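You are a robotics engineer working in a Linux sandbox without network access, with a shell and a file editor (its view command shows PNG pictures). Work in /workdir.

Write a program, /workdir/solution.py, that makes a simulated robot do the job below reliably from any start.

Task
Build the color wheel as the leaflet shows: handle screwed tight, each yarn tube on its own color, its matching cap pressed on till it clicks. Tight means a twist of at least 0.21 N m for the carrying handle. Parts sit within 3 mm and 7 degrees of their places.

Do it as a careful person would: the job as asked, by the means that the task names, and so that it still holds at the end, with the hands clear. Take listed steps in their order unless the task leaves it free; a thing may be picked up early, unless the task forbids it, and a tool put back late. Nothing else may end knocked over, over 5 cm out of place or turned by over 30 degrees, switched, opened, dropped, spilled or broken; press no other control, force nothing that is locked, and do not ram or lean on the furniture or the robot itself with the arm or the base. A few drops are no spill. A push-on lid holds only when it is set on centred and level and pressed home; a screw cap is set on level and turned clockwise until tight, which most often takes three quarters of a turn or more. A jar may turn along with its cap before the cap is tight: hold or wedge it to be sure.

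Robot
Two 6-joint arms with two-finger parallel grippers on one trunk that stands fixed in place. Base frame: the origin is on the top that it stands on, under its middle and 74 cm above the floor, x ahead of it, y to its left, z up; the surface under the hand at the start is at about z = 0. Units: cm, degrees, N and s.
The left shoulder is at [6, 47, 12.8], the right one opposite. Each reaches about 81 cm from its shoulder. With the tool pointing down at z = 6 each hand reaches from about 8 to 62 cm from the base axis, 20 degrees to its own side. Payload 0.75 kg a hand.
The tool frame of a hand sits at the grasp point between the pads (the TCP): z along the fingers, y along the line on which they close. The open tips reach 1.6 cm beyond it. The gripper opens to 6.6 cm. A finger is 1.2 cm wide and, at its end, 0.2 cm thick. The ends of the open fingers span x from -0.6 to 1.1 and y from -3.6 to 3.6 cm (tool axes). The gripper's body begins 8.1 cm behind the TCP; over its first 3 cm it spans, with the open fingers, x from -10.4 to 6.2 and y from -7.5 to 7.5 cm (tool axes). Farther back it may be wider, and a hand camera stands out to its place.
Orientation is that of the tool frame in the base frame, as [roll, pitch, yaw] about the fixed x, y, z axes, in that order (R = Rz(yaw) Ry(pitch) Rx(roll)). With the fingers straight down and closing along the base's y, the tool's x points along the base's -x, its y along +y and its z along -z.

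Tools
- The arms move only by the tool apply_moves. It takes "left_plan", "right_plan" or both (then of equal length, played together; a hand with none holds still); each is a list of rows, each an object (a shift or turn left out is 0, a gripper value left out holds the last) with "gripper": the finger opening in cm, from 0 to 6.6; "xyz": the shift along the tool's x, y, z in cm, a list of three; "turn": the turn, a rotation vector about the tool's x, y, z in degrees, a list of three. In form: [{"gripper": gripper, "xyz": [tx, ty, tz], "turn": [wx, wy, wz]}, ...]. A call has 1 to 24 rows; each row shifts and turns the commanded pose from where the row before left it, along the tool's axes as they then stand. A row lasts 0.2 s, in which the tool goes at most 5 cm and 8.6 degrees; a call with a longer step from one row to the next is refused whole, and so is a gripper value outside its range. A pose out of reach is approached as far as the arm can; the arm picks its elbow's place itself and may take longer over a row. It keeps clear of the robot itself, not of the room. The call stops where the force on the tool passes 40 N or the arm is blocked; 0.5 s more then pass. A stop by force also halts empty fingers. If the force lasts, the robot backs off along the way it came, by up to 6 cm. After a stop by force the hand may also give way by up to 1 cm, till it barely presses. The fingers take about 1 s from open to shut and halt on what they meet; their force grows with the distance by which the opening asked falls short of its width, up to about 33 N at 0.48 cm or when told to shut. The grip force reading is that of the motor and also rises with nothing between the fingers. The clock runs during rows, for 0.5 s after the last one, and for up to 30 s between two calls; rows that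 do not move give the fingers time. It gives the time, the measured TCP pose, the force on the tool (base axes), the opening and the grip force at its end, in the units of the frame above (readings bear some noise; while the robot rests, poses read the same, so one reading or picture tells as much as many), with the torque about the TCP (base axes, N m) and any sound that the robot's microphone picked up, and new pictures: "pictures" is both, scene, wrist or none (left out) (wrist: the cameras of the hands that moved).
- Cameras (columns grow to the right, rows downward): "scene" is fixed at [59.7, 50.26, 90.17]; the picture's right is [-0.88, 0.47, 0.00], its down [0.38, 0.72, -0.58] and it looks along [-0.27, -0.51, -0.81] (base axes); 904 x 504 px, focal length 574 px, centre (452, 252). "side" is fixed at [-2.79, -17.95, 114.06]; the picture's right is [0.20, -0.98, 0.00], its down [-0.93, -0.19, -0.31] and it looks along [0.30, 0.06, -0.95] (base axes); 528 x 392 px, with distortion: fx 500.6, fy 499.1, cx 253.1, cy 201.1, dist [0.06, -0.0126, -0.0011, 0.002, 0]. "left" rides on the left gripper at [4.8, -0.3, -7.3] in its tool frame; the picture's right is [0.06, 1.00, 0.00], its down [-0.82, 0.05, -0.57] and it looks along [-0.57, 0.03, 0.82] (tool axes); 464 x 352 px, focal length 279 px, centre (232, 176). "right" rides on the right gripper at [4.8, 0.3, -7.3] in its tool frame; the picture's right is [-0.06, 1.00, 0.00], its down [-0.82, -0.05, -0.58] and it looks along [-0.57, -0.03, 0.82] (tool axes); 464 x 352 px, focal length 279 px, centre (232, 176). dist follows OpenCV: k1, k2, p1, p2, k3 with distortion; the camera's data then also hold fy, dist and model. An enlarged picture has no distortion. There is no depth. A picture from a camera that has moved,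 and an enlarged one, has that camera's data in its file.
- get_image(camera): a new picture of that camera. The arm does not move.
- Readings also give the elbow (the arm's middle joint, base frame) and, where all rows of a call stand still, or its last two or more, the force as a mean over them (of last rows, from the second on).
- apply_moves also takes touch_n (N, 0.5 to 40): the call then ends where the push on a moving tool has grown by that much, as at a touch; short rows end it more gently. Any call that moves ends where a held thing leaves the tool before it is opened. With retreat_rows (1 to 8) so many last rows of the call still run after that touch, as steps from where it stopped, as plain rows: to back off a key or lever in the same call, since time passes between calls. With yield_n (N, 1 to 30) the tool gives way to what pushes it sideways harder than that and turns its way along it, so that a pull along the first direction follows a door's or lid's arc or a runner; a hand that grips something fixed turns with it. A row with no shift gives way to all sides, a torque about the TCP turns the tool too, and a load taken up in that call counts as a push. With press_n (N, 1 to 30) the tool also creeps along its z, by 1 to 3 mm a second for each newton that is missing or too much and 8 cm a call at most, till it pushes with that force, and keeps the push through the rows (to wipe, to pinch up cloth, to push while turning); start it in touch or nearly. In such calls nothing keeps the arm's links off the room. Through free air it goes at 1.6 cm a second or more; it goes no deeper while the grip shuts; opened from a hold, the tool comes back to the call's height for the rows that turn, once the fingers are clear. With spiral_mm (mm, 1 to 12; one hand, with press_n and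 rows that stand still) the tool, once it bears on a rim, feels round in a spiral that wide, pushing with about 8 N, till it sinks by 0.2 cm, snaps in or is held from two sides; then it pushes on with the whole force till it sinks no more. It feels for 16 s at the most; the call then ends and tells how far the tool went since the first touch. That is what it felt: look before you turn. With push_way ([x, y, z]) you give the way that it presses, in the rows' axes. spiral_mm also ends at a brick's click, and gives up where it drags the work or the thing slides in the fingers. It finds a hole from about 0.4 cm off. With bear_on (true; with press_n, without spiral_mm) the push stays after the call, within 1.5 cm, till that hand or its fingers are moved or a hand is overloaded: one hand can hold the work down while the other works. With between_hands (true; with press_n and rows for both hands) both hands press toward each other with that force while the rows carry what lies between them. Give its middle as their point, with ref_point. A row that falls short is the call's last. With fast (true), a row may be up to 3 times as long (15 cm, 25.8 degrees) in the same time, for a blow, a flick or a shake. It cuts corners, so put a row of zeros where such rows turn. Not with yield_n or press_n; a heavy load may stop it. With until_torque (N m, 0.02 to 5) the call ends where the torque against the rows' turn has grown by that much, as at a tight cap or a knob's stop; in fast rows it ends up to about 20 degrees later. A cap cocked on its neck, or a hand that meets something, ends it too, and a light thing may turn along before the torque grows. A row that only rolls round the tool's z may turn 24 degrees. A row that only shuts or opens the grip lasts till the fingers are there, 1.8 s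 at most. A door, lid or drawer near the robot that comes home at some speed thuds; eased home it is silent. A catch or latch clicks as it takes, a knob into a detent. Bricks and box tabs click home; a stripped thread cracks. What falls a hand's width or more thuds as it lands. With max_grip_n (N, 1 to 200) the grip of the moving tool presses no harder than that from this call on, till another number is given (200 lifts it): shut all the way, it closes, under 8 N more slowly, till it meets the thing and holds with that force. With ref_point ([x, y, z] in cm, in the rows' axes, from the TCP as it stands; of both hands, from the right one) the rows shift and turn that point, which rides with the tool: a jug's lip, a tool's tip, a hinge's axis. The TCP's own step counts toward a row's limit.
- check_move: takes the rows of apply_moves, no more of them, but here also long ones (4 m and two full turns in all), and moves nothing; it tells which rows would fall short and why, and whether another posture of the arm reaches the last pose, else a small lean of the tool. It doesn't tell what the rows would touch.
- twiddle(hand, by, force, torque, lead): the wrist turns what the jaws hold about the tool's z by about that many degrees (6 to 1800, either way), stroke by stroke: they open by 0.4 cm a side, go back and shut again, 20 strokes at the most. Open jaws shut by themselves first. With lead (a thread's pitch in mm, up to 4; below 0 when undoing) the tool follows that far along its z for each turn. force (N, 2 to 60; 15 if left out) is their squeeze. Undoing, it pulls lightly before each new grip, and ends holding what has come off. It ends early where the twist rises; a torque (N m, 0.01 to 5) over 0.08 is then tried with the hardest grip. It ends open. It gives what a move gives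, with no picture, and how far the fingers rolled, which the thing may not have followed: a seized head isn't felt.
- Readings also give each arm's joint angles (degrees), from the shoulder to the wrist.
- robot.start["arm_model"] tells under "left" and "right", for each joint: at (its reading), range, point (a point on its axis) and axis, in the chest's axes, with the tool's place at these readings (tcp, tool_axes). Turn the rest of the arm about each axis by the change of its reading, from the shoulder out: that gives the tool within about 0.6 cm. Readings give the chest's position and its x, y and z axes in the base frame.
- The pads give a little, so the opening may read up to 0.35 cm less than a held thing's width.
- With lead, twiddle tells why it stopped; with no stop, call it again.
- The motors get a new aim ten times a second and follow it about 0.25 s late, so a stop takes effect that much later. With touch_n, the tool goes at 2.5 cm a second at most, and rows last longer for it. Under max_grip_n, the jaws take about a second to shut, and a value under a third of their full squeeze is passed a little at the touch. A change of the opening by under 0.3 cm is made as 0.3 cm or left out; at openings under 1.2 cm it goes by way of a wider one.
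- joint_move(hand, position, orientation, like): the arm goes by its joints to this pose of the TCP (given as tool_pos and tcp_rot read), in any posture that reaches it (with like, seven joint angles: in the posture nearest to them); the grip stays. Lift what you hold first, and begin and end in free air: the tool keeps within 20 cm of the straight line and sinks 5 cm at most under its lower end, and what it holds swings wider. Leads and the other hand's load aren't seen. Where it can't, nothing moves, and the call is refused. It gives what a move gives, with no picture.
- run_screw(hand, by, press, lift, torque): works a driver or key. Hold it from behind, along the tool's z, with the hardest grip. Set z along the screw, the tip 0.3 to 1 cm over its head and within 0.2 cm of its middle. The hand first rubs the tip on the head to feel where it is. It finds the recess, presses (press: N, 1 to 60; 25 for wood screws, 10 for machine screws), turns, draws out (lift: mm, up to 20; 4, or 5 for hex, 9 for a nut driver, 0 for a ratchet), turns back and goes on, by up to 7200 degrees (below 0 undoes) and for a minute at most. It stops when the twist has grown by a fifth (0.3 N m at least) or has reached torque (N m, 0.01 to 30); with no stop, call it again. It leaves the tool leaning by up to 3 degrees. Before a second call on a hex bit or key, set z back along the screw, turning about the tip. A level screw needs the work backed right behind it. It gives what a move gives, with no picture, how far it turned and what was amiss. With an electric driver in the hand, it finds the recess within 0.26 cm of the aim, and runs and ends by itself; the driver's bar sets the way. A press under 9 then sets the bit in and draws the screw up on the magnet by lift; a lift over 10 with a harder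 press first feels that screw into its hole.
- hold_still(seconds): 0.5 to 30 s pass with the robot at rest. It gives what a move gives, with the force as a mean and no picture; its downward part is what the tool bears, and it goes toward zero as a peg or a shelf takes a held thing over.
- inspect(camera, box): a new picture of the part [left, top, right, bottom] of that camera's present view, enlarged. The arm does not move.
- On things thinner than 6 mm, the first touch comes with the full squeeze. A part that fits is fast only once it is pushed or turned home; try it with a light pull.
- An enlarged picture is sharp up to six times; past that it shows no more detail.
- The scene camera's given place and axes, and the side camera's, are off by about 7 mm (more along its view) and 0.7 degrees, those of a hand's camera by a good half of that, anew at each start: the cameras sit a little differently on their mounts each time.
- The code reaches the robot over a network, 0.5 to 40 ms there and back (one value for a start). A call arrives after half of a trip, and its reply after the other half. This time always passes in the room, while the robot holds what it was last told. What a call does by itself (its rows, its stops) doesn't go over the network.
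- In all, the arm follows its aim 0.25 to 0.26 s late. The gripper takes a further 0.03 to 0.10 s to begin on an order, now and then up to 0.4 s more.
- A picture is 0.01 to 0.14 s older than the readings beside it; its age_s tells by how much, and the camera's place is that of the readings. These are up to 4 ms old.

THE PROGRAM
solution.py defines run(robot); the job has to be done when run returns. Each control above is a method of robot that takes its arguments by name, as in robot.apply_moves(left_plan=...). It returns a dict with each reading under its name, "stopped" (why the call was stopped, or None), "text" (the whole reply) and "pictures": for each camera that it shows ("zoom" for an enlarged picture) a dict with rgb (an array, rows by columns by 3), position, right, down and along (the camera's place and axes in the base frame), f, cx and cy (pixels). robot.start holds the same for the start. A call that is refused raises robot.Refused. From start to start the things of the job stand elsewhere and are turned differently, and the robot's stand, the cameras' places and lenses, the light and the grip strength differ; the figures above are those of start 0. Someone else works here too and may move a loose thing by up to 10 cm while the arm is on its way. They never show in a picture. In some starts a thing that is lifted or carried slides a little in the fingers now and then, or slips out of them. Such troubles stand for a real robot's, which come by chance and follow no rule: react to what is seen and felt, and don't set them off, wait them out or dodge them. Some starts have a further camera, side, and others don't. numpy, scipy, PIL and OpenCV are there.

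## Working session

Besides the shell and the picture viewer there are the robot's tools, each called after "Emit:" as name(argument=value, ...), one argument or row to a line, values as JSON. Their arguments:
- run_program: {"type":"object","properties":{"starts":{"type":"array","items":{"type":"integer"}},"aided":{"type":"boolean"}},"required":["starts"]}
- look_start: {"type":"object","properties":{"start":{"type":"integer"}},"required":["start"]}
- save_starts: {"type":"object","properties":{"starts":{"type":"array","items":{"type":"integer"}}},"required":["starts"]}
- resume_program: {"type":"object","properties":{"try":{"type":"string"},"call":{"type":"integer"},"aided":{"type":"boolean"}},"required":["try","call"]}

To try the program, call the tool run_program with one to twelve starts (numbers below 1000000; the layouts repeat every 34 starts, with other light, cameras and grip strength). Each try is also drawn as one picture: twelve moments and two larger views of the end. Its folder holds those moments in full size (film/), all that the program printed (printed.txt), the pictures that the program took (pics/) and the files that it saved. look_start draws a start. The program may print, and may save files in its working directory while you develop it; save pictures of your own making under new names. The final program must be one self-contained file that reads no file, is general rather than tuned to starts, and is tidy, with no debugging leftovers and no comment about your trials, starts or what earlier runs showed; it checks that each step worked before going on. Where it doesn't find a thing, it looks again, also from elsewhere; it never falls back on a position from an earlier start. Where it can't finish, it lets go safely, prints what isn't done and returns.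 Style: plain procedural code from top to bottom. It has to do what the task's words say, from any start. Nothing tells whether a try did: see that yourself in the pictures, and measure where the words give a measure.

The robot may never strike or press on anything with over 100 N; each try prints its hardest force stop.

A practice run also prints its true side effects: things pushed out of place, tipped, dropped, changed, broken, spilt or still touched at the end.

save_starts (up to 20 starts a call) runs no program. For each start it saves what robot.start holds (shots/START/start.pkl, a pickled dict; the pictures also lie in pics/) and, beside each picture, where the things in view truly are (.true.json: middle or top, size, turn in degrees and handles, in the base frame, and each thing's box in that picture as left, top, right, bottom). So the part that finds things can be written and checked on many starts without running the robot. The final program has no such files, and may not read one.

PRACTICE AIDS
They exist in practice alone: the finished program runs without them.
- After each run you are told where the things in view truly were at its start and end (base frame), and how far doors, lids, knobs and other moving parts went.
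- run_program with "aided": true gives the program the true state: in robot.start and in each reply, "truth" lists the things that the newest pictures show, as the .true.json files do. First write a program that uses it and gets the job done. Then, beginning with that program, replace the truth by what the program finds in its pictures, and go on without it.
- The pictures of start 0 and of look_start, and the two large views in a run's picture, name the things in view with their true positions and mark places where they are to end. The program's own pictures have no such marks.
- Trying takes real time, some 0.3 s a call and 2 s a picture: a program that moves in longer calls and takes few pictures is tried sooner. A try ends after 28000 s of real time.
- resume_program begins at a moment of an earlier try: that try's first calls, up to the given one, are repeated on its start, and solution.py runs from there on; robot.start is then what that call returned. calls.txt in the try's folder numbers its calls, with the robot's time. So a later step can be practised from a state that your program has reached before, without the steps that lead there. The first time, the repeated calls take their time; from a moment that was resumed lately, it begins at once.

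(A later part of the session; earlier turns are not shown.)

Emit:
run_program(
  starts=[374,375,376,377,378,382,383,390,404,407],
  aided=true,
)

```text
start 374: the program ran to its end; ended at 1095 s after 869 calls; force stops 0; side effects: none; picture: runs/049_start374/film.png
truly, at the start (base frame, cm): color wheel base middle [25.8, -11.4, 4.3], turned -7.0 degrees; long spacer middle [33.2, -29.0, 2.9], turned 154.0 degrees; tube guide plate middle [39.0, -49.4, 2.3], turned -179.0 degrees; red yarn tube middle [44.0, 0.8, 1.2], turned 2.0 degrees; orange yarn tube middle [20.7, 6.8, 5.6], turned -61.0 degrees; yellow yarn tube middle [43.5, 32.2, 5.6], turned 93.0 degrees; green yarn tube middle [33.5, 13.7, 5.6], turned 165.0 degrees; blue yarn tube middle [32.4, 24.6, 5.6], turned -107.0 degrees; purple yarn tube middle [23.3, 11.7, 5.6], turned -35.0 degrees; carrying handle middle [45.3, -33.0, 2.3], turned -119.0 degrees; red tube cap middle [37.1, 6.6, 1.6], turned 179.0 degrees; orange tube cap middle [20.7, 25.2, 1.6], turned 175.0 degrees; yellow tube cap middle [29.8, 18.5, 1.6], turned 8.0 degrees; green tube cap middle [38.3, 31.9, 1.6], turned -9.0 degrees; blue tube cap middle [22.6, 34.6, 1.4], turned 148.0 degrees; purple tube cap middle [30.1, 32.3, 1.6], turned -160.0 degrees
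truly, at the end (base frame, cm): color wheel base middle [25.8, -11.4, 4.3], turned -7.0 degrees; long spacer middle [25.8, -11.4, 3.1], turned 140.0 degrees; tube guide plate middle [25.8, -11.4, 6.2], turned 173.0 degrees; red yarn tube middle [26.6, -5.3, 5.8], turned 134.0 degrees; orange yarn tube middle [31.5, -9.0, 5.8], turned 103.0 degrees; yellow yarn tube middle [30.8, -15.1, 5.8], turned -57.0 degrees; green yarn tube middle [25.0, -17.5, 5.8], turned 76.0 degrees; blue yarn tube middle [20.2, -13.7, 5.8], turned 143.0 degrees; purple yarn tube middle [20.8, -7.6, 5.8], turned -7.0 degrees; carrying handle middle [25.8, -11.4, 10.5], turned 42.0 degrees; red tube cap middle [26.6, -5.3, 10.0], turned 59.0 degrees; orange tube cap middle [31.5, -9.0, 10.0], turned -40.0 degrees; yellow tube cap middle [30.8, -15.1, 10.0], turned -101.0 degrees; green tube cap middle [25.0, -17.5, 10.0], turned -30.0 degrees; blue tube cap middle [20.2, -13.7, 10.0], turned -9.0 degrees; purple tube cap middle [20.8, -7.6, 10.0], turned 19.0 degrees
handle: the handle has turned in the fingers
The color wheel is built.

start 375: the program ran to its end; ended at 1039 s after 822 calls; force stops 0; side effects: none; picture: runs/049_start375/film.png
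truly, at the start (base frame, cm): color wheel base middle [34.6, 1.4, 4.3], turned -83.0 degrees; long spacer middle [45.3, -29.0, 2.9], turned -16.0 degrees; tube guide plate middle [23.0, -28.4, 2.1], turned 120.0 degrees; red yarn tube middle [26.4, 16.4, 5.6], turned -164.0 degrees; orange yarn tube middle [50.4, 20.6, 3.9], turned -18.0 degrees; yellow yarn tube middle [42.8, 42.5, 5.6], turned -98.0 degrees; green yarn tube middle [31.0, 28.7, 5.6], turned -99.0 degrees; blue yarn tube middle [27.4, 35.0, 5.6], turned -24.0 degrees; purple yarn tube middle [20.8, 35.2, 5.6], turned -110.0 degrees; carrying handle middle [39.6, -28.2, 2.3], turned 79.0 degrees; red tube cap middle [23.3, 22.5, 1.6], turned -90.0 degrees; orange tube cap middle [21.7, 27.5, 1.6], turned -52.0 degrees; yellow tube cap middle [42.0, 16.3, 1.6], turned 5.0 degrees; green tube cap middle [21.6, 44.8, 1.3], turned 62.0 degrees; blue tube cap middle [36.9, 18.4, 1.6], turned -78.0 degrees; purple tube cap middle [32.8, 37.6, 1.6], turned 142.0 degrees
truly, at the end (base frame, cm): color wheel base middle [34.6, 1.4, 4.3], turned -83.0 degrees; long spacer middle [34.5, 1.5, 3.1], turned -16.0 degrees; tube guide plate middle [34.6, 1.5, 6.2], turned 157.0 degrees; red yarn tube middle [40.7, 2.2, 5.8], turned -118.0 degrees; orange yarn tube middle [38.3, -3.6, 5.8], turned 156.0 degrees; yellow yarn tube middle [32.1, -4.3, 5.8], turned 171.0 degrees; green yarn tube middle [28.4, 0.8, 5.8], turned -99.0 degrees; blue yarn tube middle [30.9, 6.4, 5.8], turned -24.0 degrees; purple yarn tube middle [37.1, 7.1, 5.8], turned -155.0 degrees; carrying handle middle [34.6, 1.4, 10.5], turned -30.0 degrees; red tube cap middle [40.7, 2.2, 10.0], turned 135.0 degrees; orange tube cap middle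 [38.3, -3.6, 10.0], turned 124.0 degrees; yellow tube cap middle [32.1, -4.3, 10.0], turned -11.0 degrees; green tube cap middle [28.4, 0.8, 10.0], turned -162.0 degrees; blue tube cap middle [30.9, 6.4, 10.0], turned 176.0 degrees; purple tube cap middle [37.1, 7.1, 10.0], turned 66.0 degrees
orange tube: something green has come in the way
The color wheel is built.

start 376: the program ran to its end; ended at 1216 s after 915 calls; force stops 0; side effects: none; picture: runs/049_start376/film.png
truly, at the start (base frame, cm): color wheel base middle [29.3, -10.2, 4.3], turned 77.0 degrees; long spacer middle [23.4, -41.4, 2.9], turned -167.0 degrees; tube guide plate middle [38.7, -37.8, 2.4], turned 92.0 degrees; red yarn tube middle [35.2, 33.2, 5.6], turned -104.0 degrees; orange yarn tube middle [28.9, 33.9, 5.6], turned -110.0 degrees; yellow yarn tube middle [21.5, 19.8, 5.6], turned 131.0 degrees; green yarn tube middle [33.7, 1.4, 1.9], turned 173.0 degrees; blue yarn tube middle [52.9, 23.7, 1.3], turned -93.0 degrees; purple yarn tube middle [30.8, 12.1, 5.6], turned -102.0 degrees; carrying handle middle [18.9, -34.5, 1.8], turned 128.0 degrees; red tube cap middle [45.1, 7.6, 1.6], turned 31.0 degrees; orange tube cap middle [23.5, 13.1, 1.6], turned -86.0 degrees; yellow tube cap middle [24.1, 5.6, 1.5], turned 24.0 degrees; green tube cap middle [18.9, 32.3, 1.3], turned -7.0 degrees; blue tube cap middle [28.2, 17.4, 1.6], turned 165.0 degrees; purple tube cap middle [32.1, 22.9, 1.6], turned -99.0 degrees
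truly, at the end (base frame, cm): color wheel base middle [29.3, -10.2, 4.3], turned 77.0 degrees; long spacer middle [29.3, -10.2, 3.1], turned -168.0 degrees; tube guide plate middle [29.3, -10.2, 6.2], turned 17.0 degrees; red yarn tube middle [23.3, -8.9, 5.8], turned -107.0 degrees; orange yarn tube middle [27.5, -4.2, 5.8], turned -125.0 degrees; yellow yarn tube middle [33.5, -5.7, 5.8], turned 101.0 degrees; green yarn tube middle [35.4, -11.5, 5.8], turned 29.0 degrees; blue yarn tube middle [31.2, -16.0, 5.8], turned 105.0 degrees; purple yarn tube middle [25.1, -14.7, 5.8], turned 149.0 degrees; carrying handle middle [29.3, -10.2, 10.5], turned -37.0 degrees; red tube cap middle [23.3, -8.9, 10.0], turned 76.0 degrees; orange tube cap middle [27.5, -4.2, 10.0], turned -69.0 degrees; yellow tube cap middle [33.5, -5.7, 10.0], turned -59.0 degrees; green tube cap middle [35.4, -11.5, 10.0], turned 154.0 degrees; blue tube cap middle [31.2, -16.0, 10.0], turned -134.0 degrees; purple tube cap middle [25.1, -14.7, 10.0], turned 120.0 degrees
The color wheel is built.

start 377: the program ran to its end; ended at 1193 s after 936 calls; force stops 0; side effects: none; picture: runs/049_start377/film.png
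truly, at the start (base frame, cm): color wheel base middle [20.5, -16.2, 4.3], turned -108.0 degrees; long spacer middle [30.0, -29.9, 1.5], turned -176.0 degrees; tube guide plate middle [28.6, -49.7, 2.5], turned 92.0 degrees; red yarn tube middle [20.2, 2.1, 5.6], turned 105.0 degrees; orange yarn tube middle [52.6, 24.9, 1.2], turned 88.0 degrees; yellow yarn tube middle [52.4, 9.5, 1.2], turned -89.0 degrees; green yarn tube middle [24.6, 27.9, 5.6], turned 158.0 degrees; blue yarn tube middle [28.8, 2.8, 5.6], turned -7.0 degrees; purple yarn tube middle [30.5, 12.6, 5.6], turned -107.0 degrees; carrying handle middle [44.5, -36.8, 2.3], turned 44.0 degrees; red tube cap middle [20.1, 9.2, 1.6], turned 174.0 degrees; orange tube cap middle [39.5, 28.9, 1.6], turned 83.0 degrees; yellow tube cap middle [20.8, 17.6, 1.6], turned 68.0 degrees; green tube cap middle [40.5, 1.8, 1.6], turned -43.0 degrees; blue tube cap middle [32.0, 18.8, 1.6], turned -169.0 degrees; purple tube cap middle [32.6, 27.8, 1.6], turned 165.0 degrees
truly, at the end (base frame, cm): color wheel base middle [12.8, -10.4, 4.3], turned -106.0 degrees; long spacer middle [12.9, -10.3, 3.1], turned 175.0 degrees; tube guide plate middle [12.8, -10.4, 6.2], turned 134.0 degrees; red yarn tube middle [18.8, -12.1, 5.8], turned 45.0 degrees; orange yarn tube middle [14.3, -16.4, 5.8], turned 39.0 degrees; yellow yarn tube middle [8.4, -14.7, 5.8], turned 113.0 degrees; green yarn tube middle [6.9, -8.6, 5.8], turned 142.0 degrees; blue yarn tube middle [11.3, -4.4, 5.8], turned 23.0 degrees; purple yarn tube middle [17.3, -6.1, 5.8], turned 148.0 degrees; carrying handle middle [12.8, -10.4, 10.5], turned -114.0 degrees; red tube cap middle [18.8, -12.1, 10.0], turned -22.0 degrees; orange tube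 cap middle [14.3, -16.4, 10.0], turned 81.0 degrees; yellow tube cap middle [8.4, -14.7, 10.0], turned -172.0 degrees; green tube cap middle [6.9, -8.6, 10.0], turned 59.0 degrees; blue tube cap middle [11.3, -4.4, 10.0], turned 160.0 degrees; purple tube cap middle [17.3, -6.1, 10.0], turned 30.0 degrees
spacer: something green has come in the way
spacer: the wheel base is not where it was
green tube: the green tube is not where it was
The color wheel is built.

start 378: the program ran to its end; ended at 983 s after 792 calls; force stops 0; side effects: none; picture: runs/049_start378/film.png
truly, at the start (base frame, cm): color wheel base middle [34.2, 1.8, 4.3], turned -91.0 degrees; long spacer middle [33.3, -22.2, 2.9], turned -34.0 degrees; tube guide plate middle [23.0, -35.8, 2.1], turned 9.0 degrees; red yarn tube middle [27.7, 27.2, 5.6], turned -82.0 degrees; orange yarn tube middle [27.3, 32.1, 5.6], turned -105.0 degrees; yellow yarn tube middle [23.3, 20.3, 5.6], turned 142.0 degrees; green yarn tube middle [29.2, 38.9, 5.6], turned -119.0 degrees; blue yarn tube middle [35.9, 29.6, 5.6], turned -88.0 degrees; purple yarn tube middle [45.3, 34.8, 5.6], turned 18.0 degrees; carrying handle middle [44.2, -36.3, 2.3], turned -150.0 degrees; red tube cap middle [29.8, 20.1, 1.6], turned -150.0 degrees; orange tube cap middle [39.8, 42.7, 1.6], turned 149.0 degrees; yellow tube cap middle [37.6, 15.9, 1.6], turned -15.0 degrees; green tube cap middle [45.6, 18.6, 1.6], turned 110.0 degrees; blue tube cap middle [18.9, 35.0, 1.6], turned -55.0 degrees; purple tube cap middle [46.1, 42.3, 1.4], turned 132.0 degrees
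truly, at the end (base frame, cm): color wheel base middle [34.2, 1.8, 4.3], turned -91.0 degrees; long spacer middle [34.2, 1.8, 3.1], turned -49.0 degrees; tube guide plate middle [34.2, 1.8, 6.2], turned 29.0 degrees; red yarn tube middle [40.3, 1.6, 5.8], turned -38.0 degrees; orange yarn tube middle [37.2, -3.6, 5.8], turned -151.0 degrees; yellow yarn tube middle [31.0, -3.6, 5.8], turned -156.0 degrees; green yarn tube middle [28.0, 1.9, 5.8], turned -134.0 degrees; blue yarn tube middle [31.2, 7.2, 5.8], turned -87.0 degrees; purple yarn tube middle [37.4, 7.0, 5.8], turned -42.0 degrees; carrying handle middle [34.2, 1.8, 10.5], turned -11.0 degrees; red tube cap middle [40.3, 1.6, 10.0], turned 30.0 degrees; orange tube cap middle [37.2, -3.6, 10.0], turned 165.0 degrees; yellow tube cap middle [31.0, -3.6, 10.0], turned 91.0 degrees; green tube cap middle [28.0, 1.9, 10.0], turned 165.0 degrees; blue tube cap middle [31.2, 7.2, 10.0], turned -75.0 degrees; purple tube cap middle [37.4, 7.0, 10.0], turned 45.0 degrees
The color wheel is built.

start 382: the program ran to its end; ended at 1050 s after 835 calls; force stops 0; side effects: none; picture: runs/049_start382/film.png
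truly, at the start (base frame, cm): color wheel base middle [34.4, 7.4, 4.3], turned -19.0 degrees; long spacer middle [46.4, -12.3, 2.9], turned -73.0 degrees; tube guide plate middle [19.7, -23.0, 1.8], turned 158.0 degrees; red yarn tube middle [36.1, 28.2, 5.6], turned 2.0 degrees; orange yarn tube middle [36.8, 32.5, 5.6], turned -90.0 degrees; yellow yarn tube middle [23.7, 27.9, 5.6], turned -59.0 degrees; green yarn tube middle [29.0, 38.0, 5.6], turned -38.0 degrees; blue yarn tube middle [45.7, 52.0, 5.6], turned 137.0 degrees; purple yarn tube middle [24.2, 53.0, 5.6], turned 94.0 degrees; carrying handle middle [45.1, -27.3, 2.3], turned -124.0 degrees; red tube cap middle [18.7, 26.2, 1.2], turned -89.0 degrees; orange tube cap middle [36.3, 52.5, 1.6], turned 56.0 degrees; yellow tube cap middle [27.6, 32.7, 1.6], turned 175.0 degrees; green tube cap middle [27.9, 43.5, 1.6], turned 90.0 degrees; blue tube cap middle [23.3, 47.5, 1.6], turned -90.0 degrees; purple tube cap middle [29.6, 27.0, 1.6], turned 113.0 degrees
truly, at the end (base frame, cm): color wheel base middle [34.5, 7.8, 4.3], turned -17.0 degrees; long spacer middle [34.5, 7.9, 3.1], turned -72.0 degrees; tube guide plate middle [34.5, 7.8, 6.2], turned 163.0 degrees; red yarn tube middle [36.3, 13.7, 5.8], turned 29.0 degrees; orange yarn tube middle [40.6, 9.2, 5.8], turned -79.0 degrees; yellow yarn tube middle [38.7, 3.3, 5.8], turned -45.0 degrees; green yarn tube middle [32.6, 1.9, 5.8], turned -99.0 degrees; blue yarn tube middle [28.4, 6.4, 5.8], turned 122.0 degrees; purple yarn tube middle [30.3, 12.4, 5.8], turned 50.0 degrees; carrying handle middle [34.5, 7.8, 10.5], turned -51.0 degrees; red tube cap middle [36.3, 13.7, 10.0], turned -109.0 degrees; orange tube cap middle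 [40.6, 9.2, 10.0], turned -70.0 degrees; yellow tube cap middle [38.7, 3.3, 10.0], turned 143.0 degrees; green tube cap middle [32.6, 1.9, 10.0], turned 31.0 degrees; blue tube cap middle [28.4, 6.4, 10.0], turned -76.0 degrees; purple tube cap middle [30.3, 12.4, 10.0], turned 128.0 degrees
handle: the handle is not where it was
red cap: the red cap is not home yet
red cap: the red cap has turned in the fingers
orange cap: the orange cap is not home yet
The color wheel is built.

start 383: the program ran to its end; ended at 1146 s after 859 calls; force stops 0; side effects: none; picture: runs/049_start383/film.png
truly, at the start (base frame, cm): color wheel base middle [25.3, -1.2, 4.3], turned -163.0 degrees; long spacer middle [31.4, -15.4, 1.5], turned -179.0 degrees; tube guide plate middle [37.5, -40.0, 2.6], turned 77.0 degrees; red yarn tube middle [46.2, 32.6, 5.6], turned 150.0 degrees; orange yarn tube middle [38.1, 16.7, 5.6], turned -13.0 degrees; yellow yarn tube middle [36.7, 41.5, 5.6], turned -128.0 degrees; green yarn tube middle [46.1, 17.4, 5.6], turned 20.0 degrees; blue yarn tube middle [21.9, 26.4, 5.6], turned 152.0 degrees; purple yarn tube middle [42.8, 37.6, 5.6], turned -88.0 degrees; carrying handle middle [23.2, -37.9, 2.3], turned 118.0 degrees; red tube cap middle [20.4, 20.0, 1.6], turned -94.0 degrees; orange tube cap middle [19.7, 42.9, 1.3], turned -25.0 degrees; yellow tube cap middle [28.1, 35.3, 1.6], turned -78.0 degrees; green tube cap middle [26.7, 42.9, 1.6], turned -144.0 degrees; blue tube cap middle [46.6, 44.1, 1.2], turned 130.0 degrees; purple tube cap middle [21.5, 33.2, 1.6], turned -37.0 degrees
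truly, at the end (base frame, cm): color wheel base middle [25.3, -1.2, 4.3], turned -163.0 degrees; long spacer middle [25.3, -1.2, 3.1], turned -121.0 degrees; tube guide plate middle [25.3, -1.3, 6.2], turned 77.0 degrees; red yarn tube middle [27.1, -7.2, 5.8], turned 104.0 degrees; orange yarn tube middle [21.1, -5.8, 5.8], turned 32.0 degrees; yellow yarn tube middle [19.2, 0.1, 5.8], turned -127.0 degrees; green yarn tube middle [23.5, 4.6, 5.8], turned 5.0 degrees; blue yarn tube middle [29.6, 3.3, 5.8], turned -151.0 degrees; purple yarn tube middle [31.3, -2.6, 5.8], turned -104.0 degrees; carrying handle middle [25.3, -1.2, 10.5], turned 47.0 degrees; red tube cap middle [27.1, -7.2, 10.0], turned 94.0 degrees; orange tube cap middle [21.1, -5.8, 10.0], turned -15.0 degrees; yellow tube cap middle [19.2, 0.1, 10.0], turned -76.0 degrees; green tube cap middle [23.5, 4.6, 10.0], turned -178.0 degrees; blue tube cap middle [29.6, 3.3, 10.0], turned 102.0 degrees; purple tube cap middle [31.3, -2.6, 10.0], turned -171.0 degrees
yellow cap: the yellow cap is not where it was
The color wheel is built.

start 390: the program ran to its end; ended at 1271 s after 957 calls; force stops 0; side effects: none; picture: runs/049_start390/film.png
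truly, at the start (base frame, cm): color wheel base middle [26.9, -10.1, 4.3], turned -19.0 degrees; long spacer middle [30.1, -32.9, 2.9], turned -124.0 degrees; tube guide plate middle [34.7, -49.2, 2.6], turned -33.0 degrees; red yarn tube middle [50.6, 12.5, 4.3], turned -71.0 degrees; orange yarn tube middle [21.0, 17.6, 5.6], turned -68.0 degrees; yellow yarn tube middle [31.1, 28.1, 5.6], turned -78.0 degrees; green yarn tube middle [21.1, 10.8, 5.6], turned -136.0 degrees; blue yarn tube middle [33.2, 17.6, 5.6], turned -131.0 degrees; purple yarn tube middle [37.0, 8.4, 5.6], turned -170.0 degrees; carrying handle middle [36.7, -29.8, 2.3], turned -103.0 degrees; red tube cap middle [42.8, 34.5, 1.4], turned -171.0 degrees; orange tube cap middle [30.8, 6.5, 1.6], turned 1.0 degrees; yellow tube cap middle [26.2, 17.7, 1.6], turned 159.0 degrees; green tube cap middle [20.6, 34.0, 1.3], turned 79.0 degrees; blue tube cap middle [20.2, 23.5, 1.6], turned -109.0 degrees; purple tube cap middle [43.3, 7.1, 1.6], turned -86.0 degrees
truly, at the end (base frame, cm): color wheel base middle [26.4, -10.1, 4.3], turned -16.0 degrees; long spacer middle [26.3, -10.1, 3.1], turned -137.0 degrees; tube guide plate middle [26.4, -10.1, 6.2], turned 43.0 degrees; red yarn tube middle [28.2, -4.1, 5.8], turned 117.0 degrees; orange yarn tube middle [32.4, -8.7, 5.8], turned -154.0 degrees; yellow yarn tube middle [30.7, -14.5, 5.8], turned 117.0 degrees; green yarn tube middle [24.6, -16.0, 5.8], turned 179.0 degrees; blue yarn tube middle [20.3, -11.5, 5.8], turned -131.0 degrees; purple yarn tube middle [22.2, -5.6, 5.8], turned -157.0 degrees; carrying handle middle [26.4, -10.1, 10.5], turned -126.0 degrees; red tube cap middle [28.2, -4.1, 10.0], turned 135.0 degrees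; orange tube cap middle [32.4, -8.7, 10.0], turned 180.0 degrees; yellow tube cap middle [30.7, -14.5, 10.0], turned 56.0 degrees; green tube cap middle [24.6, -16.0, 10.0], turned -16.0 degrees; blue tube cap middle [20.3, -11.5, 10.0], turned 105.0 degrees; purple tube cap middle [22.2, -5.6, 10.0], turned -176.0 degrees
red cap: the red cap does not sit in the hand as it should
purple cap: the purple cap does not sit in the hand as it should
The color wheel is built.

start 404: the program ran to its end; ended at 1227 s after 975 calls; force stops 0; side effects: none; picture: runs/049_start404/film.png
truly, at the start (base frame, cm): color wheel base middle [32.0, -14.6, 4.3], turned -5.0 degrees; long spacer middle [21.0, -33.2, 2.9], turned 44.0 degrees; tube guide plate middle [27.7, -48.5, 2.4], turned -1.0 degrees; red yarn tube middle [40.9, 28.1, 5.6], turned 23.0 degrees; orange yarn tube middle [52.5, 19.3, 1.2], turned 91.0 degrees; yellow yarn tube middle [24.2, -4.0, 1.3], turned 156.0 degrees; green yarn tube middle [13.0, 24.5, 1.2], turned 90.0 degrees; blue yarn tube middle [32.8, 16.2, 5.6], turned 85.0 degrees; purple yarn tube middle [33.1, 20.9, 5.6], turned -14.0 degrees; carrying handle middle [49.3, -37.7, 1.5], turned 23.0 degrees; red tube cap middle [23.3, 7.5, 1.6], turned -90.0 degrees; orange tube cap middle [26.4, 28.2, 1.6], turned -90.0 degrees; yellow tube cap middle [42.7, 2.5, 1.6], turned -73.0 degrees; green tube cap middle [21.7, 15.0, 1.6], turned 105.0 degrees; blue tube cap middle [47.8, 25.0, 1.3], turned -168.0 degrees; purple tube cap middle [34.1, 27.3, 1.6], turned -55.0 degrees
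truly, at the end (base frame, cm): color wheel base middle [32.0, -14.6, 4.3], turned -5.0 degrees; long spacer middle [32.0, -14.6, 3.1], turned 27.0 degrees; tube guide plate middle [31.9, -14.6, 6.2], turned -5.0 degrees; red yarn tube middle [32.4, -8.4, 5.8], turned -7.0 degrees; orange yarn tube middle [37.6, -11.9, 5.8], turned -113.0 degrees; yellow yarn tube middle [37.0, -18.1, 5.8], turned 79.0 degrees; green yarn tube middle [31.5, -20.8, 5.8], turned 169.0 degrees; blue yarn tube middle [26.3, -17.2, 5.8], turned -23.0 degrees; purple yarn tube middle [26.8, -11.1, 5.8], turned -14.0 degrees; carrying handle middle [32.0, -14.6, 10.5], turned -102.0 degrees; red tube cap middle [32.4, -8.4, 10.0], turned 119.0 degrees; orange tube cap middle [37.6, -11.9, 10.0], turned 180.0 degrees; yellow tube cap middle [37.0, -18.1, 10.0], turned 2.0 degrees; green tube cap middle [31.5, -20.8, 10.0], turned 105.0 degrees; blue tube cap middle [26.3, -17.2, 10.0], turned 25.0 degrees; purple tube cap middle [26.8, -11.1, 10.0], turned 122.0 degrees
handle: the handle is not where it was
handle: the handle is not where it was
blue cap: the blue cap is not where it was
The color wheel is built.

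start 407: the program ran to its end; ended at 1597 s after 1283 calls; force stops 0; side effects: none; picture: runs/049_start407/film.png
truly, at the start (base frame, cm): color wheel base middle [33.9, 7.6, 4.3], turned 10.0 degrees; long spacer middle [46.5, -21.1, 2.9], turned 13.0 degrees; tube guide plate middle [24.7, -29.4, 2.2], turned -82.0 degrees; red yarn tube middle [23.6, 27.4, 5.6], turned -33.0 degrees; orange yarn tube middle [22.1, 40.6, 5.6], turned -36.0 degrees; yellow yarn tube middle [32.6, 26.5, 5.6], turned -64.0 degrees; green yarn tube middle [19.9, 32.6, 5.6], turned -124.0 degrees; blue yarn tube middle [45.6, 26.9, 5.6], turned -135.0 degrees; purple yarn tube middle [33.2, 38.3, 5.6], turned -26.0 degrees; carrying handle middle [46.3, -12.7, 2.2], turned -26.0 degrees; red tube cap middle [37.8, 27.4, 1.6], turned -162.0 degrees; orange tube cap middle [26.6, 51.4, 1.6], turned 165.0 degrees; yellow tube cap middle [32.1, 44.8, 1.6], turned 53.0 degrees; green tube cap middle [35.0, 53.7, 1.6], turned -103.0 degrees; blue tube cap middle [20.2, 47.1, 1.6], turned 9.0 degrees; purple tube cap middle [47.9, 36.1, 1.2], turned -111.0 degrees
truly, at the end (base frame, cm): color wheel base middle [33.9, 7.6, 4.3], turned 10.0 degrees; long spacer middle [33.8, 7.6, 3.1], turned 29.0 degrees; tube guide plate middle [33.9, 7.6, 6.2], turned -51.0 degrees; red yarn tube middle [32.8, 13.7, 5.8], turned -33.0 degrees; orange yarn tube middle [38.6, 11.5, 5.8], turned -6.0 degrees; yellow yarn tube middle [39.7, 5.4, 5.8], turned -49.0 degrees; green yarn tube middle [34.9, 1.5, 5.8], turned -123.0 degrees; blue yarn tube middle [29.0, 3.7, 5.8], turned -103.0 degrees; purple yarn tube middle [28.1, 9.8, 5.8], turned -24.0 degrees;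 carrying handle middle [33.9, 7.6, 10.5], turned 32.0 degrees; red tube cap middle [32.8, 13.7, 10.0], turned -119.0 degrees; orange tube cap middle [38.6, 11.5, 10.0], turned 152.0 degrees; yellow tube cap middle [39.7, 5.4, 10.0], turned 0.0 degrees; green tube cap middle [34.9, 1.5, 10.0], turned -99.0 degrees; blue tube cap middle [29.0, 3.7, 10.0], turned 25.0 degrees; purple tube cap middle [28.1, 9.8, 10.0], turned 55.0 degrees
plate: the plate is not where it was
plate: the plate is not to be found
plate: the plate is not to be found
plate: the plate is not where it was
plate: the plate is not to be found
plate: the plate is not to be found
plate: the plate is not to be found
plate: the plate is not to be found
plate: the plate is not to be found
plate: the plate is not to be found
plate: the plate is not to be found
plate: the plate is not to be found
plate: the plate is not to be found
plate: the plate is not to be found
plate: the plate is not where it was
yellow cap: the yellow cap is not where it was
The color wheel is built.
```

```bash
cd /workdir; ls runs | tail -12; cat runs/049_start407/printed.txt | head -60; wc -l src/*
```

```text
047_start373
048_start373
049_start374
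049_start375
049_start376
049_start377
049_start378
049_start382
049_start383
049_start390
049_start404
049_start407
plate: the plate is not where it was
plate: the plate is not to be found
plate: the plate is not to be found
plate: the plate is not where it was
plate: the plate is not to be found
plate: the plate is not to be found
plate: the plate is not to be found
plate: the plate is not to be found
plate: the plate is not to be found
plate: the plate is not to be found
plate: the plate is not to be found
plate: the plate is not to be found
plate: the plate is not to be found
plate: the plate is not to be found
plate: the plate is not where it was
yellow cap: the yellow cap is not where it was
The color wheel is built.
   162 src/10_geom.py
   168 src/20_motion.py
   130 src/30_camera.py
   127 src/40_wheel.py
   205 src/50_parts.py
   198 src/55_room.py
   123 src/60_start.py
   287 src/65_find.py
   217 src/68_check.py
   194 src/70_grasp.py
   109 src/75_take.py
   163 src/80_gauge.py
   356 src/90_steps.py
  2439 total
```

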